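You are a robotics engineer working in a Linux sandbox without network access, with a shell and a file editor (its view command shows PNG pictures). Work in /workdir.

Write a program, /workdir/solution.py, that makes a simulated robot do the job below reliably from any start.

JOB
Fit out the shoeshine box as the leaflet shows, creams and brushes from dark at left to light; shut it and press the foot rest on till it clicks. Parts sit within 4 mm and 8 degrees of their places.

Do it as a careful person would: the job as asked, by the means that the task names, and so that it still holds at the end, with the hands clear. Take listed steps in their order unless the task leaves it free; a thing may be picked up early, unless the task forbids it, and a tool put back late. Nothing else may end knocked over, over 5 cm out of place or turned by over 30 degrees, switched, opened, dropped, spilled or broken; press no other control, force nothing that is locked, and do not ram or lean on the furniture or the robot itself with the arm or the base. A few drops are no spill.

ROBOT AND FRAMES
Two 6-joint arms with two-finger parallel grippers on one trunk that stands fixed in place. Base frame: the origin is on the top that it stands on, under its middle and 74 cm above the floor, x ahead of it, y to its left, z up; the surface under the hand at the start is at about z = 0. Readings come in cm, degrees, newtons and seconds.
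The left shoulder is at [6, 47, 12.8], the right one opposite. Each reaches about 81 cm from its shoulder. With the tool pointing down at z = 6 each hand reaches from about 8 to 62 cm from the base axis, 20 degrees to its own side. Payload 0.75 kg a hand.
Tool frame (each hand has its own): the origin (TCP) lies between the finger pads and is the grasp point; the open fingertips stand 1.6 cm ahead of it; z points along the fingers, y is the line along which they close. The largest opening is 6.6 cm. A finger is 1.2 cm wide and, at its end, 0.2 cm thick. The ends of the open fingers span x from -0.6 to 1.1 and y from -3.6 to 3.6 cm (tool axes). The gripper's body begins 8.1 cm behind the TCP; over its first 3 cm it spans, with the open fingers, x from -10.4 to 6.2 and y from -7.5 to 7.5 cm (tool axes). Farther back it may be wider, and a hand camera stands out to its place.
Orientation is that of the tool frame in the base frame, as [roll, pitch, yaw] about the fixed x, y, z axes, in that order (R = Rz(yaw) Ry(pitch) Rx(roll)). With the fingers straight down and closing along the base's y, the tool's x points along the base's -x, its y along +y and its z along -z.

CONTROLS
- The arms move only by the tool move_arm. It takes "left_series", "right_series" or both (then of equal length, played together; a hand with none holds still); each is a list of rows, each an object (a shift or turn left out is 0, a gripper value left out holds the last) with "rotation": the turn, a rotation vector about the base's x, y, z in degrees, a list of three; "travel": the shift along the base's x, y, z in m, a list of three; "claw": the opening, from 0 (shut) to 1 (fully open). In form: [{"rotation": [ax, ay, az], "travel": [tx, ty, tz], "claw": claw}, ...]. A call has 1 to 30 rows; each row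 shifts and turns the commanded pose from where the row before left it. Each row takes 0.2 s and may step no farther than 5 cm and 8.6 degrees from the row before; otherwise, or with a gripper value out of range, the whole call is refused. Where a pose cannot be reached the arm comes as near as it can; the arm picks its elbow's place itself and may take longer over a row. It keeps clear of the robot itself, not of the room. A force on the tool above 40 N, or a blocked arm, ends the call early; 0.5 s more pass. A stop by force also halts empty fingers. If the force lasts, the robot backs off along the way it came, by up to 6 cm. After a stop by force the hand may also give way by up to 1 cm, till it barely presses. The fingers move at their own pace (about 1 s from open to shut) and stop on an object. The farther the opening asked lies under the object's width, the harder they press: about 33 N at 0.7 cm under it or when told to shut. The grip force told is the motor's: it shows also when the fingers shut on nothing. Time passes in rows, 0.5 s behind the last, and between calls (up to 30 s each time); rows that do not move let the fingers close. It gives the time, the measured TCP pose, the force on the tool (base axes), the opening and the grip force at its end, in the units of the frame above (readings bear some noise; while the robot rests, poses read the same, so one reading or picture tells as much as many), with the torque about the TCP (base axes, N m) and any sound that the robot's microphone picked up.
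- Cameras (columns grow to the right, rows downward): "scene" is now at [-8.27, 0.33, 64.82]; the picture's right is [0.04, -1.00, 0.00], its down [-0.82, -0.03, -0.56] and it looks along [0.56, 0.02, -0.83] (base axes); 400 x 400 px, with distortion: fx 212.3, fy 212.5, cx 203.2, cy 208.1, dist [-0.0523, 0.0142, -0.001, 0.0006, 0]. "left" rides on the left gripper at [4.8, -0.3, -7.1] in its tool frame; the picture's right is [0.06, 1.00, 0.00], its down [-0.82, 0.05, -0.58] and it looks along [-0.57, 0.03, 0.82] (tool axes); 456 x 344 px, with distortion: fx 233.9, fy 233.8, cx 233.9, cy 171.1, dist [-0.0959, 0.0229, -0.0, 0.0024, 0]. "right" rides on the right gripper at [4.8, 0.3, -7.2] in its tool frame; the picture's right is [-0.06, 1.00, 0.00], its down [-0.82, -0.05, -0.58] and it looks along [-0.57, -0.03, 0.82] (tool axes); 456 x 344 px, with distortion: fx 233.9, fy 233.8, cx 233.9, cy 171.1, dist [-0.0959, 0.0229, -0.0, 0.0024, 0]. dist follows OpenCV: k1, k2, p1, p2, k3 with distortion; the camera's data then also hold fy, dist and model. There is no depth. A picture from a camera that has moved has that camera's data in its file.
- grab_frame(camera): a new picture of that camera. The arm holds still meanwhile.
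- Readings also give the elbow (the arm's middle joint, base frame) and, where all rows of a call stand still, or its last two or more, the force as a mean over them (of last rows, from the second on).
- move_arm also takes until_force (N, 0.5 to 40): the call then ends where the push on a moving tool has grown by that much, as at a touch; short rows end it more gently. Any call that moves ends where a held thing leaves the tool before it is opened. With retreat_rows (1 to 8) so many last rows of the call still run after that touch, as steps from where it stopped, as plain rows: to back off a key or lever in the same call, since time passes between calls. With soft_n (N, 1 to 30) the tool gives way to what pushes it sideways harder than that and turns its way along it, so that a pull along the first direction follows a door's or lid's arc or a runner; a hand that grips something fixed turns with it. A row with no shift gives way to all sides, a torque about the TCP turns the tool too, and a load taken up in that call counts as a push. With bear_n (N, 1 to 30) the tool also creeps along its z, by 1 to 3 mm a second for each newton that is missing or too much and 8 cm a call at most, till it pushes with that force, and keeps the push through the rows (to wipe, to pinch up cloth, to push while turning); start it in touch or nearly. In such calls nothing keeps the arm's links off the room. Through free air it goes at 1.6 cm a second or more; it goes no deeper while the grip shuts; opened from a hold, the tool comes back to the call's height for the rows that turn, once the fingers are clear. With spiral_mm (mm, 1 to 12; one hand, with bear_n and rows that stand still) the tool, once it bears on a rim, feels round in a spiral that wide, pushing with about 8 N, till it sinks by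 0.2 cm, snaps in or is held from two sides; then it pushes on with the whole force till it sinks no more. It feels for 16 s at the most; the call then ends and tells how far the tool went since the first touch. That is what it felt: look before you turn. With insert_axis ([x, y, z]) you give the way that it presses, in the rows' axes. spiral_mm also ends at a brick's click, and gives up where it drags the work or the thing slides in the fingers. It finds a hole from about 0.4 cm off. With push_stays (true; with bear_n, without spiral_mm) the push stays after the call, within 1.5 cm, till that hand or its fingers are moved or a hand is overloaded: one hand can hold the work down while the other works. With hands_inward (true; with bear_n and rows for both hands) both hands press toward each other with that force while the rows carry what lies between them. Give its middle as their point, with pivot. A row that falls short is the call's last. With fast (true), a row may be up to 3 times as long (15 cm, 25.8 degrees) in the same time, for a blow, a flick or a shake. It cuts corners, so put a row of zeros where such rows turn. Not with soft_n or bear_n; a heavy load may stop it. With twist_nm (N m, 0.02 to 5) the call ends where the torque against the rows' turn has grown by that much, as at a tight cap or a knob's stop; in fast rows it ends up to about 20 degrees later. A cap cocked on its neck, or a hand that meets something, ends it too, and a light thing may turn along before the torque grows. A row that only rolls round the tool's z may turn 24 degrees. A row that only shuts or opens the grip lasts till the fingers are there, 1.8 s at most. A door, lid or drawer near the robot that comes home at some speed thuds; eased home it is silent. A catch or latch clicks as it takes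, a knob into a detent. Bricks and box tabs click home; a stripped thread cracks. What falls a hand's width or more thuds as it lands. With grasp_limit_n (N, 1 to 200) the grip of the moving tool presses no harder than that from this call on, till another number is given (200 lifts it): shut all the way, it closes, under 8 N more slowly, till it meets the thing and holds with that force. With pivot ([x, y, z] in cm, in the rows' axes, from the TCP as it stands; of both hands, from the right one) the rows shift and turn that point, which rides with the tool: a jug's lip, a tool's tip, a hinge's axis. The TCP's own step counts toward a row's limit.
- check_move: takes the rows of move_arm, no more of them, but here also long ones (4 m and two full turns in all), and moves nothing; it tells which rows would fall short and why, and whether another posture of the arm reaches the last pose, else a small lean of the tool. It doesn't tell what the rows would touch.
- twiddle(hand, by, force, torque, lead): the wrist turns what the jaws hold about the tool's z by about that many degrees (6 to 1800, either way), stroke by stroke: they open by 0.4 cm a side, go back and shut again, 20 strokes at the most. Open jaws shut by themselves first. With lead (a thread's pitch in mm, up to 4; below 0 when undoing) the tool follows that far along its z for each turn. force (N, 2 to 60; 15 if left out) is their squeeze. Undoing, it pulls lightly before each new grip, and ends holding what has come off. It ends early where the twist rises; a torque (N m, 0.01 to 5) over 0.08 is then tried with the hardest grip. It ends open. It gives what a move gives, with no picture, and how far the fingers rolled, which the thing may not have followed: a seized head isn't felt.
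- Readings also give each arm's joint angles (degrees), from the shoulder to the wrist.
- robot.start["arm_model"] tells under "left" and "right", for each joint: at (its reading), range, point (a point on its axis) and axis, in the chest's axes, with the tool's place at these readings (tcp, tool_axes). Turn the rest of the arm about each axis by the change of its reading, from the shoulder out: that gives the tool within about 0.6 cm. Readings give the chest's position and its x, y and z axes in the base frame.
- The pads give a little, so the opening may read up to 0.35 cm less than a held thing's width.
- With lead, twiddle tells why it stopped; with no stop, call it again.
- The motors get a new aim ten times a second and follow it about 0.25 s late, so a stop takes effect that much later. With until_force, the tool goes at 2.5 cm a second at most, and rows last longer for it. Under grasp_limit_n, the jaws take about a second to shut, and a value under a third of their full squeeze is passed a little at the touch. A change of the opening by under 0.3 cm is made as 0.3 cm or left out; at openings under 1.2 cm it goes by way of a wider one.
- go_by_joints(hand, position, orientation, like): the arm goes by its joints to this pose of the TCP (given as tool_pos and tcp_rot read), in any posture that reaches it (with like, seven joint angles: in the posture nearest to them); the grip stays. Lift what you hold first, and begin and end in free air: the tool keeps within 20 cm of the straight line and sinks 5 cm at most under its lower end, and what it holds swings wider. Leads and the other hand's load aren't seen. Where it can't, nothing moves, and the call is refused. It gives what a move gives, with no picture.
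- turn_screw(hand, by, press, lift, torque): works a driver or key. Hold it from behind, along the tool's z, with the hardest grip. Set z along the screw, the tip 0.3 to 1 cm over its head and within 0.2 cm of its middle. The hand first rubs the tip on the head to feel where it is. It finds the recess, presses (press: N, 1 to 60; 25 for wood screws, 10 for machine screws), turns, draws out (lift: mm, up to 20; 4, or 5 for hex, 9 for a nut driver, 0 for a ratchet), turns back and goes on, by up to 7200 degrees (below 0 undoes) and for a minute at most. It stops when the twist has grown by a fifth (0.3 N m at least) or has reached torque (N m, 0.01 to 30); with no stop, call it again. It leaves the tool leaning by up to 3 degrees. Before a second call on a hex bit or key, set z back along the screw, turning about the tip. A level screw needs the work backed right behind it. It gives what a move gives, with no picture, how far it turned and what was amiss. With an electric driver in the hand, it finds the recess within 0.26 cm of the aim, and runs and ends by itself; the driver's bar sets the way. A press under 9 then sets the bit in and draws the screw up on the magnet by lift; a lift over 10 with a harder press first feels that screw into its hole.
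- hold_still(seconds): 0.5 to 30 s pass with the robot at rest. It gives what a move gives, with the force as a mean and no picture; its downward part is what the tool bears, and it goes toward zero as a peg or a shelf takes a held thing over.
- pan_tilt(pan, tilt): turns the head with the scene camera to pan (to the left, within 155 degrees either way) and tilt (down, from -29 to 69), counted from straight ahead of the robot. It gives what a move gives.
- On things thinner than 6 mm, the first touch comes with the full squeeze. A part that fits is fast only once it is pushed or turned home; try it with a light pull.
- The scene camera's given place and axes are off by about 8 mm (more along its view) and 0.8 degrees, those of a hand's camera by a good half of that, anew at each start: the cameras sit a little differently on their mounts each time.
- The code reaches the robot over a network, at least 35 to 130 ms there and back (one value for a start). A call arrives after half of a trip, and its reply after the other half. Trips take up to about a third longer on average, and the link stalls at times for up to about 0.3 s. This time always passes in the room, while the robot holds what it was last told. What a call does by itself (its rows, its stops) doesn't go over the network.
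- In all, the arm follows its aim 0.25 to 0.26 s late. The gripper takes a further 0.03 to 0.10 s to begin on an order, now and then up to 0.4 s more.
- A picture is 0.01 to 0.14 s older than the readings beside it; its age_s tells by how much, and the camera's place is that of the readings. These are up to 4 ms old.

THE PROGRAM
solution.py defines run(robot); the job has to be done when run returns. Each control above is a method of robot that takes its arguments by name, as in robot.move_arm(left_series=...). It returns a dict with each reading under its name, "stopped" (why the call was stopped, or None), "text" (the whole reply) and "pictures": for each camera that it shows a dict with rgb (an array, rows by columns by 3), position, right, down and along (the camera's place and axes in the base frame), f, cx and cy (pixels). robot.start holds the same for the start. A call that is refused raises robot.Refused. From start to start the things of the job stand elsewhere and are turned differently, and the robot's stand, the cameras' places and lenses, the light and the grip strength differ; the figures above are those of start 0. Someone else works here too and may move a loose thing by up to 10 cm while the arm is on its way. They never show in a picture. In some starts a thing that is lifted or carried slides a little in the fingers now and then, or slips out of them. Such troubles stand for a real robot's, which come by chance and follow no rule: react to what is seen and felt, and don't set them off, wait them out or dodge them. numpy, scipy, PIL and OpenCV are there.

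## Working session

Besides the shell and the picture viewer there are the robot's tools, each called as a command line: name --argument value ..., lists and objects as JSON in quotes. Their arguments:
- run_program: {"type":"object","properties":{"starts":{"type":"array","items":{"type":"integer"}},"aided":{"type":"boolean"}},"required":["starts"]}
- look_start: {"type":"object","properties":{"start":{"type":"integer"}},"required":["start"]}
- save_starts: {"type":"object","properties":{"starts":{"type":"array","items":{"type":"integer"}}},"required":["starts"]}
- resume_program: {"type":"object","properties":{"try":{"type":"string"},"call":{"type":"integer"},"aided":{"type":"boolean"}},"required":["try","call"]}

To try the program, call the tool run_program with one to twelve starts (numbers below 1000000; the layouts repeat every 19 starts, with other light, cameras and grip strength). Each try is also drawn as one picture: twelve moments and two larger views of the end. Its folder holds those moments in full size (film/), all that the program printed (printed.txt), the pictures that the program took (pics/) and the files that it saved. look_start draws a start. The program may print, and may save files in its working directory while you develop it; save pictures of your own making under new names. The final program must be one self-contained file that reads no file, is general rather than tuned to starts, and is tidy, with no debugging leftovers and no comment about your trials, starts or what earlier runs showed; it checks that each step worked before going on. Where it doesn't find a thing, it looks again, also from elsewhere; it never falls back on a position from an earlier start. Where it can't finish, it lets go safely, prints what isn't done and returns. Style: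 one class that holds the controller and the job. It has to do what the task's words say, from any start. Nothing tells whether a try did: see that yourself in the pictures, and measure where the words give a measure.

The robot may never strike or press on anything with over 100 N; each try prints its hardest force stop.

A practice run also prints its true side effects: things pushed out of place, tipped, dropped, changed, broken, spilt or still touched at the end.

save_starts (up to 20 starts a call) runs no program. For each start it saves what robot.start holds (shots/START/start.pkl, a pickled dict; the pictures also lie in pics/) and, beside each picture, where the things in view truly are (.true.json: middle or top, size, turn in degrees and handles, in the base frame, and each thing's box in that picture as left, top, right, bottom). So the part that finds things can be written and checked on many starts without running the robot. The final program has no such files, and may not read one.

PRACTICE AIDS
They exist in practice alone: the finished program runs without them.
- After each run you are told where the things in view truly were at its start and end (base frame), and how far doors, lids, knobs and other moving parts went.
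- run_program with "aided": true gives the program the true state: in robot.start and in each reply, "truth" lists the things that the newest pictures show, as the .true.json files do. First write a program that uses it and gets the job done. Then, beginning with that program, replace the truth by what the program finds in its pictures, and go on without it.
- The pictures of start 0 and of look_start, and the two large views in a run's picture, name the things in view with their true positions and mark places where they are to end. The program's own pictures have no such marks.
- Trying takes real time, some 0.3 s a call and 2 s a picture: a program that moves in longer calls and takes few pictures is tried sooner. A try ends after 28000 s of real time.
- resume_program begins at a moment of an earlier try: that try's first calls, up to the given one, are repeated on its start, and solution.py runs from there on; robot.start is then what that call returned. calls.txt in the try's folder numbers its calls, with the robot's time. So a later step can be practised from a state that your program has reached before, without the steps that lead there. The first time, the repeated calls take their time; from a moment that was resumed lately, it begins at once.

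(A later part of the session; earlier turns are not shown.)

```bash
cd /workdir && cat src/f_job.py
```

```text
# ------------------------------------------------------------- the controller

PLAY = 0.7 * np.array([0.25, 0.85, 0.7, 0.2, 0.3, 0.25])  # how far friction holds each joint back
ARM_DOUBT = (1, 1, 1, 3, 3, 3, 1)  # the offsets of the six joints, and the sag
MOUNT_DOUBT = (0.28, 0.28, 0.4, 0.45, 0.45, 0.45)
HEAD_DOUBT = (0.6, 0.6, 0.9, 0.7, 0.7, 0.7)
PARKED = np.array([0, -5, 72, 0, 85, 0])
GAZES = ((0, 56), (0, 66), (0, 44), (30, 56), (-30, 56))
PUSH = 1.1  # how far the hand is commanded beyond a touch while it feels a part in
SETBACKS = 8  # for one step, before the job is given up


def sag(arm, q):
    """How hard the hand's weight pulls on each joint."""
    heights = links(arm, q[..., None, :] + 0.01 * np.eye(7, 6, -1))[2][..., 2, 3]
    return (heights[..., :1] - heights[..., 1:]) / 0.01


def tool_reading(reply, name):
    rotation = Rotation.from_euler("xyz", reply[name + "_tcp_rot"], degrees=True)
    return pose(rotation.as_matrix(), reply[name + "_tool_pos"])


def foot_corners(body):
    return body.half * np.array([(1, 1, 0), (-1, 1, 0), (1, -1, 0), (-1, -1, 0)])


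def outline(body, count=120):
    """Some points on a body's edges, as balls of no size."""
    points = body.samples[::max(1, len(body.samples) // count), 0]
    return np.c_[points, np.zeros(len(points))]


def has_slid(thing, planned):
    return norm(twist(at(*-PINCH) @ thing.local @ inv(planned) @ at(*PINCH)) / (0.5, 0.5, 0.5, 4, 4, 4)) > 1


def in_hand(thing, doubt):
    """The covariance of a held part's pose from its doubt about the fingers' hold."""
    return spread(doubt, inv(thing.local) @ at(*PINCH))


class ShoeshineJob:
    """Keeps track of the scene, moves the arms and works through the leaflet's steps.

    Whatever goes wrong raises a RuntimeError; the hands then draw back, the scene is
    looked over again, and the step goes on from where things are."""

    def __init__(self, robot):
        self.robot, start = robot, robot.start
        self.random = np.random.default_rng(0)
        self.covariance, self.nodes, self.things = np.zeros((0, 0)), [], []
        self.done, self.setbacks, self.clicked = set(), 0, False
        self.inspections = [range(LID_STEP), range(LID_STEP, len(STEPS))]
        self.troubles = (RuntimeError, ValueError, robot.Refused)
        self.moved, self.last_seen, self.surveyed = set(), None, False
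        self.arms = [self.add_arm(name, start) for name in HANDS]
        self.arms[0].other, self.arms[1].other = self.arms[::-1]
        given = camera(start["pictures"]["scene"]).given
        self.head = self.add_node(None, given, spread(HEAD_DOUBT), name="scene", given=given)
        self.table = self.add_thing("table", SHAPES["table"], at(), np.zeros((6, 6)))

    # ------------------------------------------------------------ the filter

    def extend(self, covariance):
        size = len(self.covariance)
        self.covariance = block_diag(self.covariance, covariance)
        return slice(size, len(self.covariance))

    def add_node(self, parent, local, covariance, **fields):
        """A frame whose uncertain pose is given in its parent's frame."""
        node = SimpleNamespace(parent=parent, local=local, index=self.extend(covariance), **fields)
        self.nodes.append(node)
        return node

    def add_thing(self, kind, body, local, covariance):
        """A thing that was lost comes back as the same frame, so what sits on it comes along."""
        lost = [node for node in self.nodes if getattr(node, "kind", None) == kind and node.lost]
        thing = lost[0] if lost else self.add_node(None, local, covariance, kind=kind)
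        vars(thing).update(body=body, step=None, lost=False, sure=kind not in WANTED, misses=0, votes=0.0, quality=None)
        self.things.append(thing)
        return thing

    def forget(self, thing):
        """A thing is not where it was thought to be, and has to be found again."""
        self.last_seen = apply(self.place_of(thing), thing.body.centre)[0]
        self.things = [other for other in self.things if other is not thing]
        self.done.discard(thing.step)
        thing.lost = True

    def thing(self, kind):
        for thing in self.things:
            if thing.kind == kind:
                return thing
        raise RuntimeError(f"the {kind} is not to be seen")

    def missing(self):
        return list(WANTED - Counter(thing.kind for thing in self.things))

    def in_doubt(self):
        """The kinds of things that are missing, unsure or moved; with a part in hand, only the large ones."""
        kinds = {*self.missing(), *(thing.kind for thing in self.things if not thing.sure), *self.moved}
        return sorted(kinds & set(LARGE if any(arm.held for arm in self.arms) else WANTED))

    def add_arm(self, name, start):
        arm = arm_geometry(start["arm_model"][name], np.array(start["chest position"]))
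        arm.name, arm.held, arm.width = name, None, start[name + "_gripper_width"]
        arm.index, arm.errors = self.extend(np.diag(np.square(ARM_DOUBT))), np.zeros(7)
        arm.reading = arm.command = solve(arm, tool_reading(start, name))
        arm.lead, arm.side, arm.adrift = np.zeros(6), np.zeros(6), True
        arm.lens = camera(start["pictures"][name])
        arm.mount = inv(tool_reading(start, name)) @ arm.lens.given
        arm.eye = self.add_node(arm, arm.mount, spread(MOUNT_DOUBT), name=name)
        self.refresh(arm)
        return arm

    def offsets(self, arm, q):
        return arm.errors[:6] + arm.errors[6] * sag(arm, q)

    def refresh(self, arm):
        """Where the arm truly is, and how that depends on its errors."""
        arm.angles = arm.reading + self.offsets(arm, arm.reading)
        arm.upper_pose, arm.fore_pose, arm.pose = links(arm, arm.angles)
        moved = links(arm, arm.angles + 0.001 * np.eye(6))[2] @ inv(arm.pose)
        rates = np.array([twist(T) for T in moved]).T / 0.001
        arm.slopes = np.c_[rates, rates @ sag(arm, arm.reading)]

    def note(self, arm, tool):
        """Take in a new reading of the tool's pose; the offsets drift as the joints move."""
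        reading = solve(arm, tool)
        drift = 0.12 ** 2 * min(norm(reading - arm.reading) / 60, 1) * np.array([0.3, 0.5, 0.5, 1, 1, 1, 0.1])
        self.covariance[arm.index, arm.index] += np.diag(drift)
        arm.reading = reading
        self.refresh(arm)

    def is_arm(self, node):
        return any(node is arm for arm in self.arms)

    def place_of(self, node):
        if node is None:
            return at()
        return node.pose if self.is_arm(node) else self.place_of(node.parent) @ node.local

    def slopes(self, node):
        """How a frame moves, in the base frame, with the filter's errors."""
        if node is None:
            return np.zeros((6, len(self.covariance)))
        H = self.slopes(None if self.is_arm(node) else node.parent)
        H[:, node.index] = node.slopes if self.is_arm(node) else adjoint(self.place_of(node))
        return H

    def relative_slopes(self, node, other):
        return adjoint(inv(self.place_of(node))) @ (self.slopes(node) - self.slopes(other))

    def reset(self, thing, parent, local, covariance):
        thing.parent, thing.local = parent, local
        self.covariance[thing.index] = self.covariance[:, thing.index] = 0
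        self.covariance[thing.index, thing.index] = covariance

    def loosen(self, thing, covariance):
        self.covariance[thing.index, thing.index] += covariance

    def update(self, H, root, u, information):
        """Learn from a fit of the motion root @ u, whose slopes are H."""
        gain = self.covariance @ H.T @ np.linalg.inv(root).T
        self.covariance -= gain @ (np.eye(6) - np.linalg.inv(np.eye(6) + information)) @ gain.T
        change = gain @ u
        for node in self.nodes:
            node.local = node.local @ motion(change[node.index])
        for arm in self.arms:
            arm.errors = arm.errors + change[arm.index]
            self.refresh(arm)

    # ---------------------------------------------------------------- seeing

    def bodies(self, *without):
        return [(t.body, self.place_of(t)) for t in self.things if all(t is not w for w in without)]

    def arm_bodies(self, arm, grown=0.0):
        return [(fingers_shape(round(arm.width, 1), grown), arm.pose), (link_shape(PALM, 3 * grown), arm.pose),
                (link_shape(FOREARM, 6 * grown), arm.fore_pose),
                (link_shape(UPPER_ARM, 6 * grown), arm.upper_pose)]

    def scenery(self, eye, *without):
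        """All that a camera may see, in its own frame."""
        items, W = self.bodies(*without), inv(self.place_of(eye))
        for arm in self.arms:
            items += self.arm_bodies(arm, 0.06)[:1] if arm.eye is eye else self.arm_bodies(arm, 0.25)
        return [(body, W @ T) for body, T in items]

    def stray(self, thing):
        """The covariance of what may have happened to a thing unnoticed."""
        if self.is_arm(thing.parent):
            return in_hand(thing, (0.6, 0.05, 0.6, 2, 9, 2))
        doubt = (0.4, 0.4, 1.0, 4, 4, 4) if thing.parent else (0.9, 0.9, 0.02, 0.1, 0.1, 3)
        return lying(thing.body, self.place_of(thing), doubt)

    def mishaps(self, thing):
        """Poses far from the expected one: a held part may have swung, a seated one may have stuck."""
        if self.is_arm(thing.parent):
            return at(*PINCH) @ pose(turn(1, np.outer((1, -1), (20, 40, 60, 80)).ravel())) @ at(*-PINCH) @ thing.local
        return shifted(thing.local, np.outer((2, 4), Z)) if thing.parent else []

    def fit_to(self, cam, eye, thing, others, extra=0):
        """Fit a thing to a picture within its doubt; a fit far beyond that has no merit."""
        H, T = self.relative_slopes(thing, eye), inv(self.place_of(eye)) @ self.place_of(thing)
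        blur = 0.012 + (0.003 if eye is self.head else 0.0012) * norm(apply(T, thing.body.centre)[0])
        noise = spread([blur] * 3 + [np.degrees(blur / norm(thing.body.half))] * 3, at(*thing.body.centre))
        fit = align(cam, thing.body, T, H @ self.covariance @ H.T + noise + extra, others)
        if fit:
            fit.slopes, fit.start, fit.leap = H, thing.local, fit.u @ fit.u
            fit.merit = fit.quality * (fit.leap < 25)
        return fit

    def wide_fit(self, cam, eye, thing, others, starts, bar):
        """The best fit from some poses with much doubt, if it beats a bar and the colours agree."""
        start, fits = thing.local, []
        for thing.local in starts:
            fits.append(self.fit_to(cam, eye, thing, others, self.stray(thing)))
        thing.local = start
        fit = max((f for f in fits if f and f.amount > 10), key=lambda f: f.merit - 0.01 * f.leap, default=None)
        if not fit or fit.merit - 0.01 * fit.leap < bar:
            return None
        old, new = (evidence(cam, thing.body, T, others).gain
                    for T in (inv(self.place_of(eye)) @ self.place_of(thing), fit.pose))
        return fit if new > old - 0.15 else None

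    def measure(self, cam, eye, thing, keen=False):
        """Learn from a thing's fit, searching more widely if it is poor; its quality is None if little shows.

        A held part is searched for widely only in a keen look, which is one from the side."""
        others = self.scenery(eye, thing)
        fit = self.fit_to(cam, eye, thing, others)
        merit = fit.merit if fit else 0.0
        if keen if self.is_arm(thing.parent) else fit and fit.amount > 10 and merit < 0.42:
            starts = (thing.local, *(self.mishaps(thing) if keen and merit < 0.42 else ()))
            if wider := self.wide_fit(cam, eye, thing, others, starts, max(0.44, merit + 0.1)):
                fit, merit, thing.local = wider, wider.merit, wider.start
                self.loosen(thing, self.stray(thing))
        if merit > 0.33:
            self.update(fit.slopes, fit.root, fit.u, fit.information)
        thing.quality = merit * (merit > 0.33) if fit and fit.amount > 8 else None

    def look(self, eye, last=None, keen=False):
        """Take a picture and measure all things in it, the surest first and the one that matters last."""
        cam = camera(self.robot.grab_frame(camera=eye.name)["pictures"][eye.name])
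        if eye is self.head:
            eye.local, eye.given = cam.given @ inv(eye.given) @ eye.local, cam.given
        else:
            self.note(eye.parent, cam.given @ inv(eye.parent.mount))
        balance(cam, self.scenery(eye))
        for thing in sorted(self.things[1:], key=lambda t: (t is last, t.kind != "box", -norm(t.body.half))):
            self.measure(cam, eye, thing, keen and thing is last)
        for thing in [thing for thing in self.things[2:] if thing.parent is None and thing.kind in WANTED]:
            if thing.quality == 0:
                self.question(cam, eye, thing)
            elif thing.quality and not thing.sure and eye is not self.head:
                self.confirm(cam, eye, thing)
        return cam

    def question(self, cam, eye, thing):
        """A loose thing does not fit the picture: see whether it stands elsewhere or is gone."""
        view, T, others = self.place_of(eye), self.place_of(thing), self.scenery(eye, thing)
        here = evidence(cam, thing.body, inv(view) @ T, others)
        if here.pixels < 60 or here.share < 0.2:
            return

        def ground(points, margin):
            return np.where(norm(points[:, :2] - T[:2, 3]) < 14 + margin, 0, -np.inf)

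        rests = shifted(T, -T[:3, 3] * (1, 1, 0))[None]
        fit = find(cam, view, surprises(cam, others), thing.body, rests, ground, others)
        if convincing(fit, thing.kind):
            if apart(thing.body, T, fit.rest) > 1.5:
                self.moved.add(thing.kind)
                thing.sure, thing.votes = False, 0.0
            self.adopt(eye, thing, fit)
        elif here.gain < -0.3:
            thing.sure = False

    def adopt(self, eye, thing, fit):
        """Put a thing where a search has found it."""
        tilt = 0.08 if fit.rest[2, 2] > 0.999 else 2
        self.reset(thing, None, fit.rest, lying(thing.body, fit.rest, (4, 4, tilt / 4, tilt, tilt, 15)))
        H, slack = self.relative_slopes(thing, eye), 0.1 + 0.015 * norm(thing.body.half)
        root = np.linalg.cholesky(H @ self.covariance @ H.T + spread([slack] * 3 + [1.5] * 3, at(*thing.body.centre)))
        error = twist(inv(fit.rest) @ self.place_of(eye) @ fit.pose)
        self.update(H, root, np.linalg.solve(root, error), 1e3 * np.eye(6))

    def ground(self, kinds):
        """A function for the height of the topmost of these things under points."""
        floors = [(t.body.solids[0], self.place_of(t)) for t in self.things if t.kind in kinds]

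        def heights(points, margin):
            levels = np.full(len(points), -np.inf)
            for floor, T in floors:
                over = (np.abs(apply(inv(T), points) - floor.centre)[:, :2] < floor.half[:2] + margin).all(1)
                levels[over] = np.maximum(levels[over], T[2, 3] + floor.centre[2] + floor.half[2])
            return levels
        return heights

    def sought(self, kind):
        """The body, the attitudes and the ground with which a missing thing is searched for."""
        if kind in ("board", "leaflet") or kind == "box" and self.surveyed:
            return SHAPES[kind], at()[None], self.ground(["table"] + ["board"] * (kind == "box"))
        if self.surveyed:
            return SHAPES[kind], rests_of(kind), self.ground(("table", "board", "box", "lid"))
        body = shape(SHAPES[kind].solids + STANDS[kind].solids) if kind in STANDS else SHAPES[kind]
        return body, at()[None], self.ground(["board"])

    def spot(self, cam, eye, kinds):
        """Search a picture for missing things; the best explanations are taken first."""
        while kinds := [kind for kind in kinds if kind in self.missing()]:
            view, others = self.place_of(eye), self.scenery(eye)
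            balance(cam, others)
            surprise, wants = surprises(cam, others), {kind: self.sought(kind) for kind in kinds}
            fits = {kind: find(cam, view, surprise, *wants[kind], others) for kind in kinds}
            kinds = sorted((k for k in kinds if convincing(fits[k], k)), key=lambda k: -fits[k].score)
            for kind in kinds:
                body, fit = wants[kind][0], fits[kind]
                if kind == kinds[0] or evidence(cam, body, fit.pose, self.scenery(eye)).gain > 0.7 * fit.seen.gain:
                    self.adopt(eye, self.add_thing(kind, body, fit.rest, np.zeros((6, 6))), fit)

    def confirm(self, cam, eye, thing):
        """Judge a thing by a further picture, also the other way round."""
        view, others, T = self.place_of(eye), self.scenery(eye, thing), self.place_of(thing)
        fit = judge(cam, view, thing.body, T, others)
        two_ways = apart(thing.body, T, slid(thing.body, T, 180 * Z)) > 0.6
        turned = two_ways and judge(cam, view, thing.body, slid(thing.body, T, 180 * Z), others)
        if fit and turned:
            thing.votes += fit.score - turned.score
            if thing.votes < 0:
                thing.votes, fit = -thing.votes, turned
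                self.adopt(eye, thing, fit)
        thing.sure = convincing(fit, thing.kind, 0.6) and (not two_ways or thing.votes > 0.1 * fit.score)

    def check_mount(self, arm, cam):
        """The open fingers show where the camera sits on the hand."""
        H = -adjoint(inv(arm.pose)) @ (self.slopes(arm.eye) - self.slopes(arm))
        fit = align(cam, fingers_shape(round(arm.width, 2), sections=2), inv(arm.eye.local),
                    H @ self.covariance @ H.T + spread([0.02] * 3 + [0.1] * 3), [])
        if fit and fit.quality > 0.3:
            self.update(H, fit.root, fit.u, fit.information)

    def go_and_see(self, target, last=None):
        """Bring a free hand's camera high over a point and take a picture."""
        obstacles = self.bodies() + [(OVER_BOARD, self.place_of(self.thing("board")))]
        best = (np.inf, None, None)
        for arm in (arm for arm in self.arms if not arm.held):
            tools = viewpoints(arm.eye.local, target, (23, 28), (10, 25, 40)).reshape(-1, 4, 4)
            costs = (reach_cost(arm, [tools], WIDEST, obstacles, (1.5, 4)) + self.random.uniform(0, 0.6, len(tools))
                     + 0.003 * norm(solve(arm, tools) - PARKED))
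            best = min(best, (costs.min(), arm, tools[costs.argmin()]), key=lambda option: option[0])
        if best[1] is None:
            return self.look(self.head, last, keen=True), self.head
        _, arm, tool = best
        self.park(arm.other)
        self.set_opening(arm, WIDEST)
        self.travel(arm, solve(arm, tool))
        return self.look(arm.eye, last, keen=True), arm.eye

    def overview(self):
        """Find the large things with the head's camera, turning the head if need be."""
        for thing in [thing for thing in self.things if thing.kind == "leaflet" and not thing.sure]:
            self.forget(thing)
        for pan, tilt in 2 * GAZES:
            if not set(LARGE[:2]) & set(self.missing()):
                return
            self.robot.pan_tilt(pan=pan, tilt=tilt)
            cam = self.look(self.head)
            for kind in LARGE:
                if kind == "board" or "board" not in self.missing():
                    self.spot(cam, self.head, [kind])
            for thing in self.things[:0:-1]:
                self.measure(cam, self.head, thing)
                thing.sure |= thing.kind in LARGE[:2]
        raise RuntimeError("the board or the leaflet is not to be seen")

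    def search_points(self):
        """Where to look for missing things: near the last sight first, then all over the board."""
        board = self.place_of(self.thing("board"))[:3, 3]
        points = [board + (x, y, 2) for x, y in ((0, 27), (0, -24), (3, 0), (9, 22), (9, -8), (-8, 25), (-8, -5))]
        if self.last_seen is not None:
            near = self.last_seen * (1, 1, 0) + np.array([(0, 0, 2), (0, 10, 2), (0, -10, 2), (9, 0, 2), (-9, 0, 2)])
            points = [*near, *points, *(board + (x, y, 0) for x in (-20, 10) for y in (-42, -15, 15, 45))]
        return points

    def take_stock(self):
        """Look around until all things are found, and each is borne out by a second picture."""
        self.overview()
        points = self.search_points()
        for count in range(2 * len(points) + 12):
            self.overview()
            self.moved.clear()
            if not self.in_doubt():
                return
            unsure = [thing for thing in self.things if not thing.sure and thing.kind in self.in_doubt()]
            doubted = unsure[0] if unsure and (count >= 3 or self.surveyed or not self.missing()) else None
            target = apply(self.place_of(doubted), doubted.body.centre)[0] if doubted else points[0]
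            points = points if doubted else points[1:] + points[:1]
            cam, eye = self.go_and_see(target, doubted)
            if eye.parent and not self.surveyed:
                self.check_mount(eye.parent, cam)
            self.spot(cam, eye, list(WANTED))
            if doubted and not doubted.sure:
                doubted.misses += 1
                if doubted.misses > (2 if doubted.quality else 0):
                    self.forget(doubted)
                    self.spot(cam, eye, list(WANTED))
                    points = self.search_points() if self.surveyed else points
        raise RuntimeError("not found: " + ", ".join(self.in_doubt()))

    def survey(self):
        """Find everything for the first time; from then on a stand is a thing of its own."""
        for arm in self.arms:
            self.check_mount(arm, arm.lens)
        self.take_stock()
        for thing in [thing for thing in self.things if thing.kind in STANDS]:
            thing.body = SHAPES[thing.kind]
            self.add_thing("stand", STANDS[thing.kind], thing.local, spread((0.15, 0.15, 0.02, 0.1, 0.1, 0.5)))
        self.surveyed = True

    def check_scene(self):
        if self.in_doubt():
            raise RuntimeError("not where it was: " + ", ".join(self.in_doubt()))
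```

```bash
cd /workdir && cat src/g_move.py src/z_dev.py
```

```text
    # ---------------------------------------------------------------- moving

    def take_in(self, arm, reply):
        """Note a move's readings; a move that ended early leaves the commanded poses in doubt."""
        stopped, short = reply["stopped"], "out of reach" in reply["text"]
        for each in self.arms:
            self.note(each, tool_reading(reply, each.name))
            each.width = reply[each.name + "_gripper_width"]
            if stopped or short and each is arm:
                each.command, each.side, each.adrift = each.reading + each.lead * (not stopped), np.zeros(6), True
        self.clicked |= "snap" in reply["text"] or "click" in reply["text"]
        for each in self.arms:
            if each.held and each.width < 0.4 * each.grip_width:
                thing, each.held = each.held, None
                self.forget(thing)
                raise RuntimeError(f"the {thing.kind} has slipped out of the fingers")
        return stopped or short

    def anchor(self, arm):
        """In free air, make the commanded pose known by giving it outright; the wrist has to stay bent down."""
        command = np.clip(arm.reading + arm.lead, LOWEST, HIGHEST)
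        tool = links(arm, command)[2]
        for _ in range(3):
            reply = self.robot.go_by_joints(
                hand=arm.name, position=tool[:3, 3].tolist(), like=np.insert(command, 2, 0).tolist(),
                orientation=Rotation.from_matrix(tool[:3, :3]).as_euler("xyz", degrees=True).tolist())
            arm.command, arm.adrift = command, reply[arm.name + "_joint angles"][5] < 0
            self.take_in(arm, reply)
            if not arm.adrift:
                return

    def send(self, arm, commands):
        """Play commanded joint angles as rows of shifts and turns."""
        rows, before = [], links(arm, arm.command)[2]
        for T in links(arm, np.clip(commands, LOWEST - 5, HIGHEST + 3))[2]:
            travel, rotation = T[:3, 3] - before[:3, 3], twist(T @ inv(before))[3:]
            count = int(max(norm(travel) / 4.8, norm(rotation) / 8.4)) + 1
            rows += [{"travel": (travel / count / 100).tolist(), "rotation": (rotation / count).tolist()}] * count
            before = T
        arm.command = solve(arm, before)
        for first in range(0, len(rows), 30):
            reply = self.robot.move_arm(**{arm.name + "_series": rows[first:first + 30]})
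            if self.take_in(arm, reply):
                raise RuntimeError(f"the {arm.name} arm was stopped: {reply['stopped'] or 'out of reach'}")

    def set_opening(self, arm, width):
        if width == 0 or abs(width - arm.width) > 0.2:
            self.take_in(arm, self.robot.move_arm(**{arm.name + "_series": [{"claw": min(width / WIDEST, 1.0)}]}))

    def drive(self, arm, path, pace):
        """Follow true joint angles, leading each joint by its friction and its sag."""
        tools = links(arm, path)[2]
        turns = Rotation.from_matrix(tools[1:, :3, :3] @ np.swapaxes(tools[:-1, :3, :3], 1, 2)).magnitude()
        efforts = np.maximum(norm(np.diff(tools[:, :3, 3], axis=0)), np.degrees(turns) / 1.8) / pace
        time = np.linspace(0, 1, int(efforts.sum()) + 3)[1:]
        path = resample(path, efforts, time - 0.05 * np.sin(2 * np.pi * time))
        path = path - self.offsets(arm, path)
        commands, still, far = [], arm.reading, norm(path[-1] - arm.reading) > 5
        for q in path:
            moves = np.abs(q - still) > 0.1
            arm.side, still = np.where(moves, np.sign(q - still), arm.side), np.where(moves, q, still)
            commands.append(q + arm.lead + arm.side * PLAY)
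        self.send(arm, commands + commands[-1:] * int(far))
        miss = path[-1] - arm.reading
        if np.abs(miss).max() > 3 and not arm.adrift:
            arm.adrift = True
            raise RuntimeError(f"the {arm.name} arm is held back")
        arm.lead = np.clip(arm.lead + (1 if far else 0.7) * miss, -3, 3)

    def straight_path(self, arm, target):
        """The joint angles on the tool's straight way to a pose, or None."""
        rotation, travel = twist(target @ inv(arm.pose))[3:], target[:3, 3] - arm.pose[:3, 3]
        shares = np.linspace(0, 1, 12)[:, None]
        turns = Rotation.from_rotvec(shares * rotation, degrees=True).as_matrix()
        path = solve(arm, pose(turns @ arm.pose[:3, :3], arm.pose[:3, 3] + shares * travel))
        return path if in_range(path, path[0]).all() and np.abs(np.diff(path, axis=0)).max() < 20 else None

    def glide(self, arm, target, pace=1.0):
        path = self.straight_path(arm, target)
        if path is None:
            raise RuntimeError(f"the {arm.name} arm cannot move straight there")
        self.drive(arm, path, pace)

    def lift(self, arm, height):
        """Raise a hand straight up, as far as the arm can."""
        for share in (1, 0.8, 0.6, 0.4, 0.2):
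            path = self.straight_path(arm, shifted(arm.pose, share * height * Z))
            if path is not None:
                return self.drive(arm, path, 1.0)

    def nudge(self, arm, step):
        """Shift the commanded pose a little; a reversal of the waist needs an extra push."""
        across = turn(2, arm.angles[0])[:, 1]
        if abs(step @ across) > 0.04:
            step = step + 0.2 * across * (np.sign(step @ across) - arm.side[0])
        shares = np.linspace(0, 1, int(norm(step) / 0.55) + 2)[1:, None]
        commands = solve(arm, shifted(links(arm, arm.command)[2], shares * step))
        arm.side = np.clip(arm.side + (commands[-1] - arm.command) / PLAY, -1, 1)
        self.send(arm, commands)

    def wiggle(self, arm, target):
        """Move the held part a little toward a tool pose in a fading circle, which frees the joints."""
        foot, aim = (apply(T, arm.held.local[:3, 3])[0] for T in (arm.pose, target))
        goal = shifted(at(yaw=twist(target @ inv(arm.pose))[5]) @ shifted(arm.pose, -foot), aim)
        goal[:2, 3] = 0.7 * goal[:2, 3] + 0.3 * arm.pose[:2, 3]
        step = solve(arm, goal) - arm.angles - arm.side * PLAY
        rates = (solve(arm, shifted(arm.pose, 0.1 * np.array([X, Y]))) - arm.angles).T @ (10, 10j)
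        time = np.arange(1, 17)[:, None] / 16
        swing = (0.15 * (1 - time) * rates + (1.6 - 0.6 * time) * PLAY * rates / np.abs(rates)) * (time < 1)
        self.send(arm, arm.command + step * np.minimum(2.5 * time, 1) + (swing * np.exp(6.4j * np.pi * time)).real)
        arm.side = np.zeros(6)

    def load(self, arm):
        """The balls of the fingers and of what they hold, in the tool frame."""
        balls = finger_balls(arm.width)[::2]
        if arm.held:
            points = outline(arm.held.body)
            balls = np.r_[balls, np.c_[apply(arm.held.local, points[:, :3]), points[:, 3]]]
        return balls

    def obstacles(self, arm, *without):
        """What an arm has to keep clear of when it travels."""
        return self.bodies(arm.held, *without) + self.arm_bodies(arm.other)

    def route_to(self, arm, goal):
        """A way to true joint angles that lifts the arm as far as it needs, or None."""
        lifts = np.outer((0, 5, 11, 19, 32), np.eye(6)[1])
        routes = [(arm.angles, arm.angles - a, goal - b, goal) for a in lifts for b in lifts]
        away = np.r_[PARKED[:3], (arm.angles + goal)[3:] / 2]
        detours = [(arm.angles, arm.angles - a, away, goal - b, goal) for a in lifts[::2] for b in lifts[::2]]
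        for choices in (routes, detours):
            if (route := best_route(arm, np.array(choices), self.load(arm), self.obstacles(arm))) is not None:
                return route
        return None

    def travel(self, arm, goal):
        route = self.route_to(arm, goal)
        if route is None:
            self.draw_back(arm)
            route = self.route_to(arm, goal)
        if route is None:
            raise RuntimeError(f"no free way for the {arm.name} arm")
        lengths = norm(np.diff(route, axis=0) * LEVERS)
        self.drive(arm, resample(route, lengths, np.linspace(0, 1, 120)), 3.0)

    def park(self, arm):
        goal = PARKED + np.clip(arm.angles, -60, 60) * (0, 0, 0, 0.5, 0, 1)
        if norm((goal - arm.angles)[:3]) > 8:
            self.travel(arm, goal)
        if arm.adrift:
            self.anchor(arm)

    def raise_arms(self):
        for arm in self.arms:
            for goal in (np.r_[arm.angles[0], PARKED[1:3], arm.angles[3:]], PARKED):
                self.drive(arm, np.linspace(arm.angles, goal, 20), 3.0)

    def draw_back(self, arm):
        """Get a hand out of close quarters by the straight ways that leave it most room."""
        for _ in range(3):
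            obstacles, load, best = self.obstacles(arm), self.load(arm), (0.0, None)
            balls = np.r_[load, PALM_BALLS]
            now = clearance(obstacles, arm.pose, balls, 4)
            for way in unit(np.array([Z, -arm.pose[:3, 2], Z - arm.pose[:3, 2], Z - X, Z + Y, Z - Y])):
                path = self.straight_path(arm, shifted(arm.pose, 5 * way))
                if now < 2.5 and path is not None:
                    upper, fore, tool = links(arm, path)
                    room = np.minimum(clearance(obstacles, tool, balls, 4), arm_clearance(obstacles, upper, fore) + 1)
                    gain = room[-1] - room[0] + 0.3 * way[2] - 5 * max(min(room[0], 0.5) - room.min() - 0.1, 0)
                    best = max(best, (gain, path), key=lambda option: option[0])
            if best[1] is None:
                return
            self.drive(arm, best[1], 1.0)

    def opening_for(self, tool, width, obstacles):
        """The widest useful opening around a part that leaves the fingers some room."""
        spares = np.array([2.0, 1.5, 1.1, 0.8, 0.5])
        openings = np.clip(width + spares, 1.25, WIDEST)
        room = clearance(obstacles[2:], tool, finger_balls(openings), 2)
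        return openings[np.argmax(np.minimum(spares / 2, room) + 0.01 * spares)]


# DEV HOOKS
import pickle, time, traceback, os, builtins
np.set_printoptions(precision=2, suppress=True, linewidth=200)
J=ShoeshineJob
LOG=[]; MOVES=[]
OUT=open('dev.txt','w',buffering=1)
def P(*a): builtins.print(*a,file=OUT)
def print(*a):
    P('##',*a); builtins.print(*a)
    if 'Setback' in a[0] or 'Stopped' in a[0]: P('   at',' < '.join(f.name for f in traceback.extract_tb(a[1].__traceback__)[::-1] if f.name not in('new','f')))
class Spy:
    def __init__(s,r): s.r=r; s.start=r.start; s.Refused=r.Refused; s.n=0; s.last={}; s.pic=None; s.clock=0
    def __getattr__(s,k):
        def f(**kw):
            s.n+=1; r=getattr(s.r,k)(**kw); s.clock=r.get('clock',s.clock)
            if k=='grab_frame': s.pic=r
            else:
                s.last=r
                extra=[l for l in r['text'].split('\n') if not l.startswith(('clock','left_','right_','chest','head')) and 'joints allow' not in l and 'stops so far' not in l and 'hardest press' not in l]
                if r['stopped'] or extra: P('  !!',s.n,k,r['stopped'],' | '.join(extra)[:300],[r[h+'_wrist_force'] for h in HANDS])
            return r
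        return f
def wrap(name,after=None,before=None):
    old=getattr(J,name)
    def new(self,*a,**k):
        if before: before(self,*a,**k)
        r=old(self,*a,**k)
        if after: after(self,r,*a,**k)
        return r
    setattr(J,name,new)
def bname(t): return next((k for k,v in {**SHAPES,**{'+'+k:v for k,v in STANDS.items()}}.items() if v is t.body),'*'+t.kind)
def unname(n): return STANDS[n[1:]] if n[0]=='+' else shape(SHAPES[n[1:]].solids+STANDS[n[1:]].solids) if n[0]=='*' else SHAPES[n]
def rel(s,t):
    T=s.place_of(t)
    try: S=s.seat_of(s.now)
    except RuntimeError: return twist(T)
    return twist(inv(S)@T) if norm(S[:3,3]-T[:3,3])<12 else twist(T)
def after_look(self,cam,eye,last=None,keen=False):
    r=self.robot.pic
    LOG.append(dict(n=self.robot.n,eye=eye.name,C=self.place_of(eye),pic={k:v for k,v in r['pictures'][eye.name].items() if k!='rgb'},truth=r.get('truth'),last=last and last.kind,step=self.now,
        things=[(t.kind,bname(t),self.place_of(t),t.quality) for t in self.things],
        arms=[(a.angles,a.width,a.pose,a.fore_pose,a.upper_pose,a.errors,a.reading) for a in self.arms]))
    b=[t.quality for t in self.things if t.kind=='box']; d=lambda q: q if q is None else '%.2f'%q
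    P('  look',self.robot.n,eye.name,'box',b and d(b[0]),'|',last and 'q '+str(d(last.quality)),last and rel(self,last),'bad:',[t.kind for t in self.things[1:] if t.quality==0 and t.kind not in('stand','leaflet')])
def desc(T): return 'p%s z%s cam%s'%(T[:3,3].round(1),T[:3,2].round(2),T[:3,0].round(1))
def save(self):
    r=self.robot; self.robot=None; tr=self.troubles; self.troubles=None; N=[t for t in self.nodes if hasattr(t,'body')]; B=[t.body for t in N]; names=[bname(t) for t in N]
    L=[a.lens.image for a in self.arms]
    for a in self.arms: a.lens.image=None
    for t,n in zip(N,names): t.body=n
    pickle.dump(self.__dict__,open('ckpt%d.pkl'%r.n,'wb'))
    for t,b in zip(N,B): t.body=b
    for a,l in zip(self.arms,L): a.lens.image=l
    self.robot=r; self.troubles=tr
def before_step(self,step):
    self.now=step; P('STEP',step,STEPS[step][0],'call',self.robot.n,'clock',self.robot.clock,'cpu',round(time.process_time())); save(self)
    if step>LAST: raise KeyboardInterrupt
J.now=0
wrap('look',after_look); wrap('do_step',before=before_step)
wrap('recover',before=lambda s: (P('RECOVER',s.robot.n),s.surveyed and save(s)))
wrap('adopt',lambda s,r,e,t,f: P(' adopt',s.robot.n,e.name,t.kind,twist(s.place_of(t)).round(1),'q%.2f g%.1f sh%.2f sc%.0f'%(f.quality,f.seen.gain,f.seen.share,f.score)))
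wrap('forget',before=lambda s,t: P(' forget',s.robot.n,t.kind,twist(s.place_of(t)).round(1)))
wrap('survey',lambda s,r: [P(' found',t.kind,twist(s.place_of(t))[[0,1,5]].round(1),'votes %.0f'%t.votes) for t in s.things if t.kind in WANTED])
wrap('take_hold',before=lambda s,r: P(' plan',r.arm.name,'%.2f'%r.cost,desc(s.place_of(r.thing)@r.tool),solve(r.arm,s.place_of(r.thing)@r.tool).round()))
wrap('attach',lambda s,r,p,h: P(' holds',s.robot.n,p.arm.name,'width',p.arm.width,'miss',twist(h@p.grip)))
wrap('line_up',before=lambda s,th,st,rel: P(' put',th.parent.name,twist(rel),desc(s.seat_of(st)@rel@inv(th.local)),solve(th.parent,s.seat_of(st)@rel@inv(th.local)).round()))
wrap('plan_handover',lambda s,r,th,st: P(' way %.2f'%r.cost,*((desc(inv(th.local)),'->',desc(r.grip),'at',twist(r.part).round()) if r.cost<1e9 else ())))
def after_move(tag):
    def f(s,r,arm,*a,**k):
        if arm.held and norm(s.seat_of(s.now)[:3,3]-s.place_of(arm.held)[:3,3])<12:
            P('   ',tag,s.robot.n,rel(s,arm.held),'F',s.robot.last[arm.name+'_wrist_force'],arm.width)
        elif tag=='nudge' and arm.width<.1: P('    press',s.robot.n,arm.pose[:3,3],'F',s.robot.last[arm.name+'_wrist_force'])
    return f
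wrap('feel_in',lambda s,r,*a: P('  felt',r,'h %.2f'%s.heights(*a[:2]).max(),'box',twist(s.place_of(s.thing('box')))[[0,1,5]]))
wrap('sits_well',lambda s,r,t: P('  sits',r,'%.2f'%s.misplacement(t),rel(s,t)))
for _t in('wiggle','nudge','glide'): wrap(_t,after_move(_t))
wrap('drive',lambda s,r,a,path,pace: MOVES.append((s.robot.n,a.name,a.command.copy(),a.reading.copy(),a.side.copy(),a.held and a.held.kind,pace,a.lead.copy(),path[-1]-a.angles)))
wrap('anchor',lambda s,r,a: P(' anchor',s.robot.n,a.name,a.command-a.reading,a.lead,s.robot.last[a.name+'_joint angles']))
wrap('wide_fit',lambda s,r,cam,eye,t,*a: r and t.kind in WANTED and P('  wide',s.robot.n,eye.name,t.kind,'q%.2f leap %.1f'%(r.quality,r.leap),twist(inv(inv(s.place_of(eye))@s.place_of(t))@r.pose)))
def run(robot):
    job=J(Spy(robot))
    try:
        if CKPT:
            r=job.robot; d=job.__dict__; job.__dict__={**d,**pickle.load(open(CKPT,'rb'))}; job.troubles=d['troubles']; job.moved=job.moved if isinstance(job.moved,set) else set(); job.robot=r; r.n=int(CKPT.split('ckpt')[-1][:-4]); J.raise_arms=lambda s: None
            for t in job.nodes:
                if hasattr(t,'body'): t.body=unname(t.body)
            if not RECOVER:
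                old=J.recover; J.recover=lambda s: setattr(J,'recover',old)
        if SKIP: wrap('survey',lambda s,r: (s.done.update(SKIP),s.inspections.pop(0)))
        job.run()
    except KeyboardInterrupt: pass
    except Exception: traceback.print_exc(file=OUT); builtins.print(traceback.format_exc()[-300:])
    P('END',job.robot.n,job.robot.clock,round(time.process_time()))
    pickle.dump(LOG,open('log.pkl','wb')); pickle.dump(MOVES,open('moves.pkl','wb')); OUT.close()
```

```bash
cd /workdir && sed -n 1,260p src/h_skill.py
```

```text
    # -------------------------------------------------------------- planning

    def seat_of(self, step):
        _, support, place = STEPS[step]
        return self.place_of(self.thing(support)) @ place

    def rise_for(self, step):
        """How high over its seat a part is clear of the box."""
        kind, _, place = STEPS[step]
        return 9.6 - place[2, 3] if place[2, 3] < 1 else HANDLING[kind].gate + 2.2

    def lift_for(self, thing, T):
        """How far a part is lifted straight up from a pose: out of its stand, or out of the box."""
        box = self.thing("box")
        inside = (np.abs(apply(inv(self.place_of(box)) @ T, thing.body.centre)[0]) < box.body.half)[:2].all()
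        return max(3.2, 10.5 - apply(T, thing.body.corners)[:, 2].min()) if inside else 3.2

    def whim(self, shape_of):
        """Random extra costs, so that a step that went wrong is tried in another way."""
        return self.random.uniform(0, 0.4 * self.setbacks, np.shape(shape_of))

    def placing(self, arm, thing, step, grips, widths):
        return placing_cost(arm, thing.kind, self.seat_of(step), self.rise_for(step), grips, widths,
                            self.bodies(thing))

    def way_costs(self, thing, step, starts):
        """For each arm and grasp: the cost of starting with it and getting the part to its seat."""
        table, copies = grasps(thing.kind), len(HANDLING[thing.kind].turns)
        latest = [self.placing(arm, thing, step, table.poses, table.widths)[0] + table.costs for arm in self.arms]
        totals = starts + np.tile(latest, copies)
        for passes in range(1, 4):
            if totals.min() < starts.min() + passes * HANDOVER_COST + 0.5:
                break
            latest = [relay_cost(thing.kind, costs) for costs in latest[::-1]]
            totals = np.minimum(totals, starts + np.tile(latest, copies))
        return totals + self.whim(totals)

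    def plan_pick(self, thing, step, T):
        """The arm and the grasp with which a part gets from a pose to its seat most easily."""
        table, lift = all_grasps(thing.kind), self.lift_for(thing, T)
        costs, tools = zip(*(picking_cost(arm, T @ table.poses, table.widths, self.bodies(thing), lift)
                             for arm in self.arms))
        totals = self.way_costs(thing, step, np.array(costs))
        side, k = np.unravel_index(totals.argmin(), totals.shape)
        return SimpleNamespace(cost=totals.min(), thing=thing, arm=self.arms[side], grip=table.poses[k],
                               width=table.widths[k], tool=inv(T) @ tools[side][k], lift=lift)

    def plan_handover(self, thing, step):
        """Where the other hand takes over the held part, and with which grasp."""
        table, giver, grip = all_grasps(thing.kind), thing.parent, inv(thing.local)
        sharing = sharing_cost(grip, giver.width, table.poses, table.widths)
        costs = self.way_costs(thing, step, np.array([sharing + (np.inf if arm is giver else 0)
                                                      for arm in self.arms])).min(0)
        places = apply(self.place_of(self.thing("box")), np.array(spots((-6, 1), (-8, 0, 8), (17, 22))))
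        best = SimpleNamespace(cost=np.inf)
        for k in varied(table.poses, costs, 20):
            if costs[k] + 0.7 < best.cost:
                extra, part = meeting(giver, grip, giver.other, table.poses[k], places, self.bodies(thing))
                if costs[k] + extra < best.cost:
                    best = SimpleNamespace(cost=costs[k] + extra, part=part, thing=thing, arm=giver.other,
                                           grip=table.poses[k], tool=table.poses[k], width=table.widths[k])
        return best

    # ---------------------------------------------------------------- skills

    def take_hold(self, plan):
        """Bring the fingers around a part, shut them, and make sure that they hold it."""
        arm, thing = plan.arm, plan.thing

        def aim(back):
            return backed(self.place_of(thing) @ plan.tool, back)

        self.set_opening(arm, self.opening_for(aim(0), plan.width, self.obstacles(arm, thing)))
        self.travel(arm, solve(arm, aim(STANDOFF)))
        if not self.is_arm(thing.parent):
            self.look(self.head)
        for back in (STANDOFF / 2, 0):
            self.loosen(thing, lying(thing.body, self.place_of(thing), (0.1, 0.1, 0.03, 0.3, 0.3, 0.8)))
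            self.look(arm.eye, thing)
            self.check_scene()
            self.glide(arm, aim(back))
        flat = np.ptp(apply(self.place_of(thing), thing.body.corners)[:, 2]) < 1 and thing.parent is None
        for allowed in (1.8, 1.0, 0.7):
            error = (apply(aim(0), PINCH) - apply(arm.pose, PINCH))[0]
            if norm(error) > allowed:
                self.glide(arm, backed(arm.pose, STANDOFF / 2))
                thing.sure = thing.parent is not None
                raise RuntimeError(f"the fingers do not get around the {thing.kind}")
            if norm(error) > 0.15:
                self.nudge(arm, 0.8 * error)
        if flat:
            self.nudge(arm, -0.6 * Z)
        held = inv(arm.pose) @ self.place_of(thing)
        self.set_opening(arm, 0)
        if not max(plan.width - 0.5, 0.12) < arm.width < plan.width + 0.4:
            self.set_opening(arm, min(plan.width + 1, WIDEST))
            thing.sure = thing.parent is not None
            raise RuntimeError(f"the fingers missed the {thing.kind}")
        return held

    def attach(self, plan, held):
        """The pads have centred the part and turned it square to them."""
        arm, thing = plan.arm, plan.thing
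        middle, closing = apply(held @ plan.grip, PINCH)[0], (held @ plan.grip)[:3, 1]
        square = motion(np.r_[0, 0, 0, np.degrees(np.cross(closing, Y))])
        thing.local = shifted(square @ shifted(held, -middle), middle * (1, 0, 1))
        self.reset(thing, arm, thing.local, in_hand(thing, (0.12, 0.05, 0.12, 1.5, 2, 1.2)))
        arm.held, arm.grip_width, self.clicked = thing, arm.width, False

    def pick_up(self, step):
        """Take the handiest of the loose parts that a step can use."""
        kind = STEPS[step][0]
        plans = [self.plan_pick(t, step, self.place_of(t)) for t in self.things if t.kind == kind and t.step is None]
        plan = min(plans, key=lambda each: each.cost)
        if np.isinf(plan.cost):
            plan.thing.sure = plan.thing.parent is not None
            raise RuntimeError(f"no way to get the {kind} to its place")
        self.park(plan.arm.other)
        self.attach(plan, self.take_hold(plan))
        self.lift(plan.arm, plan.lift)
        self.look(plan.arm.eye, plan.thing)
        if plan.thing.quality == 0:
            self.lift(plan.arm, 5)
            self.watch(plan.thing, step, [self.place_of(plan.thing)])
        return plan.thing

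    def carry(self, arm, target):
        """Bring the held part to a pose; it may slide in the fingers on the way."""
        self.travel(arm, solve(arm, target @ inv(arm.held.local)))
        self.loosen(arm.held, in_hand(arm.held, (0.2, 0.02, 0.2, 0.7, 2.5, 0.7)))

    def hand_over(self, thing, step):
        """Pass a part to the other hand, unless it is seen to have slid in the fingers."""
        giver, planned, plan = thing.parent, thing.local, self.plan_handover(thing, step)
        if np.isinf(plan.cost):
            self.set_down(giver, step)
            raise RuntimeError(f"no way to hand over the {thing.kind}")
        self.park(plan.arm)
        self.carry(giver, plan.part)
        self.look(giver.eye, thing)
        if self.setbacks or not thing.quality:
            self.watch(thing, step, [plan.part])
        if has_slid(thing, planned):
            return
        self.attach(plan, self.take_hold(plan))
        giver.held = None
        self.set_opening(giver, max(giver.width + 1.3, 1.5))
        self.glide(giver, backed(giver.pose, STANDOFF))
        self.look(giver.eye, thing)
        self.park(giver)

    def set_down(self, arm, step=None):
        """Put the held part on a free patch of the board, from where it can be taken to its seat."""
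        thing, count, board = arm.held, 4000, self.place_of(self.thing("board"))
        places = apply(board, self.random.uniform((-11, -37, 0.2), (11, 37, 1.5), (count, 3))) + BOARD_TOP * Z
        parts = pose(turn(2, self.random.uniform(0, 360, count))) @ self.random.choice(rests_of(thing.kind), count)
        parts = shifted(parts, places)
        tools, obstacles = parts @ inv(thing.local), self.bodies(thing)
        costs = (strain(clearance(obstacles[2:], parts, outline(thing.body, 40), 4), 0.7, 4)
                 + reach_cost(arm, [tools, shifted(tools, 6 * Z)], arm.width + 1, obstacles, (0.1, 0.8))
                 + 3 * places[:, 2] - parts[:, 2, 2])
        choices = varied(tools, costs, 6, 12)
        if not len(choices):
            raise RuntimeError(f"no room to set down the {thing.kind}")
        best = min(choices, key=lambda k: costs[k] + (step is not None and min(self.plan_pick(thing, step, parts[k]).cost, 20)))
        self.park(arm.other)
        self.carry(arm, shifted(parts[best], 6 * Z))
        self.glide(arm, tools[best])
        arm.held = None
        self.forget(thing)
        self.set_opening(arm, min(arm.width + 1.3, WIDEST))
        self.lift(arm, 6)

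    def watch_posts(self, arm, thing, parts):
        """Poses for the free hand, the best first, from which its camera tells most about a held part."""
        hands = [(body, T @ inv(thing.local)) for T in parts
                 for body in (fingers_shape(round(arm.other.width + 1, 1)), link_shape(PALM))]
        obstacles = (self.obstacles(arm) + hands + [(thing.body, T) for T in parts]
                     + [(BESIDE_BOARD, self.place_of(self.thing("board")))])
        tools = viewpoints(arm.eye.local, apply(parts[0], thing.body.centre * 0.5)[0],
                           norm(thing.body.half) * 0.6 + np.array([13, 17, 22]), (25, 40, 55, 68))
        cost = reach_cost(arm, [tools.reshape(-1, 4, 4)], WIDEST, obstacles, (2.5, 4.5)).reshape(tools.shape[:2])
        cost += 0.002 * norm(solve(arm, tools) - arm.angles) + self.whim(cost)
        tools, cost = tools[np.arange(len(cost)), cost.argmin(1)], cost.min(1)
        scene, choices = self.bodies(thing) + hands[:2], varied(tools, cost, 30, 5)
        slopes = np.vstack([adjoint(at(*-corner))[:3] for corner in foot_corners(thing.body)])
        known = np.linalg.inv(in_hand(thing, (0.3, 0.1, 0.3, 1.5, 3, 1.5)))
        totals = np.full(len(cost), np.inf)
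        for k in choices:
            W = inv(tools[k] @ arm.eye.local)
            others = [(body, W @ T) for body, T in scene] + [(fingers_shape(WIDEST), inv(arm.eye.local))]
            edges = trace(arm.lens, thing.body, W @ parts[0], others)
            doubt = np.linalg.inv(known + (edges.jacobian.T * np.minimum(edges.length * 0.02, 0.2)) @ edges.jacobian)
            totals[k] = cost[k] + 15 * np.sqrt(np.trace(slopes @ doubt @ slopes.T) / 4)
        return tools[varied(tools, totals, 4, 12)]

    def watch(self, thing, step, parts):
        """Look at a held part from the side; the free hand stays where it can follow it to some poses."""
        arm = thing.parent
        self.set_opening(arm.other, WIDEST)
        for tool in self.watch_posts(arm.other, thing, parts):
            if self.route_to(arm.other, solve(arm.other, tool)) is not None:
                self.travel(arm.other, solve(arm.other, tool))
                self.look_with_both(arm, thing)
                if thing.quality:
                    return
        self.set_down(arm, step)
        raise RuntimeError(f"the {thing.kind} is not to be made out in the fingers")

    def look_with_both(self, arm, thing):
        """Look from the side and from the hand that has the part; the view from the side counts."""
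        self.look(arm.other.eye, thing, keen=True)
        quality = thing.quality
        self.look(arm.eye, thing)
        thing.quality = thing.quality if quality is None else quality

    def jostle(self, thing):
        """A held part has touched its seat: it may have turned in the fingers and shoved the box."""
        self.loosen(thing, in_hand(thing, (0.05, 0.02, 0.05, 0.5, 2, 0.5)))
        self.loosen(self.thing("box"), spread((0.15, 0.15, 0, 0, 0, 0.6)))

    def heights(self, thing, step):
        """How high over its seat the corners of a part's foot are."""
        return apply(inv(self.seat_of(step)) @ self.place_of(thing), foot_corners(thing.body))[:, 2]

    def aim(self, thing, step, release, height):
        """The tool pose that holds a part at a height over its seat."""
        return self.seat_of(step) @ shifted(release, (height - release[2, 3]) * Z) @ inv(thing.local)

    def release_for(self, thing, step):
        """The pose, on its seat, in which the hand can let go of a part as it holds it, or None."""
        arm = thing.parent
        cost, release = self.placing(arm, thing, step, inv(thing.local)[None], np.array([arm.width + 0.1]))
        return release[0] if np.isfinite(cost[0]) else None

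    def deliver(self, thing, step):
        """Get a held part onto its seat, by way of the other hand if need be."""
        put_in = self.work_in if HANDLING[thing.kind].gate else self.lower
        for _ in range(7):
            release = self.release_for(thing, step)
            if release is None:
                self.hand_over(thing, step)
            elif self.line_up(thing, step, release) and put_in(thing, step, release):
                return self.let_go(thing, step, release)
        self.set_down(thing.parent, step)
        raise RuntimeError(f"no good hold on the {thing.kind}")

    def still_fits(self, thing, step, release, planned):
        """Whether the hand can go on with a part that may have slid in the fingers."""
        if not has_slid(thing, planned):
            return True
        arm = thing.parent
        stations = [self.aim(thing, step, release, height)[None] for height in (release[2, 3], self.rise_for(step))]
        return np.isfinite(reach_cost(arm, stations, arm.width + 0.3, self.bodies(thing), (-0.05, 0.6))[0])

    def line_up(self, thing, step, release):
        """Bring a part over its seat under both cameras; False if it has slid too far in the fingers."""
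        arm, rules, rise, drop = thing.parent, HANDLING[thing.kind], self.rise_for(step), release[2, 3]
        inward = np.sign(inv(STEPS[step][2])[1, 3]) * Y
```

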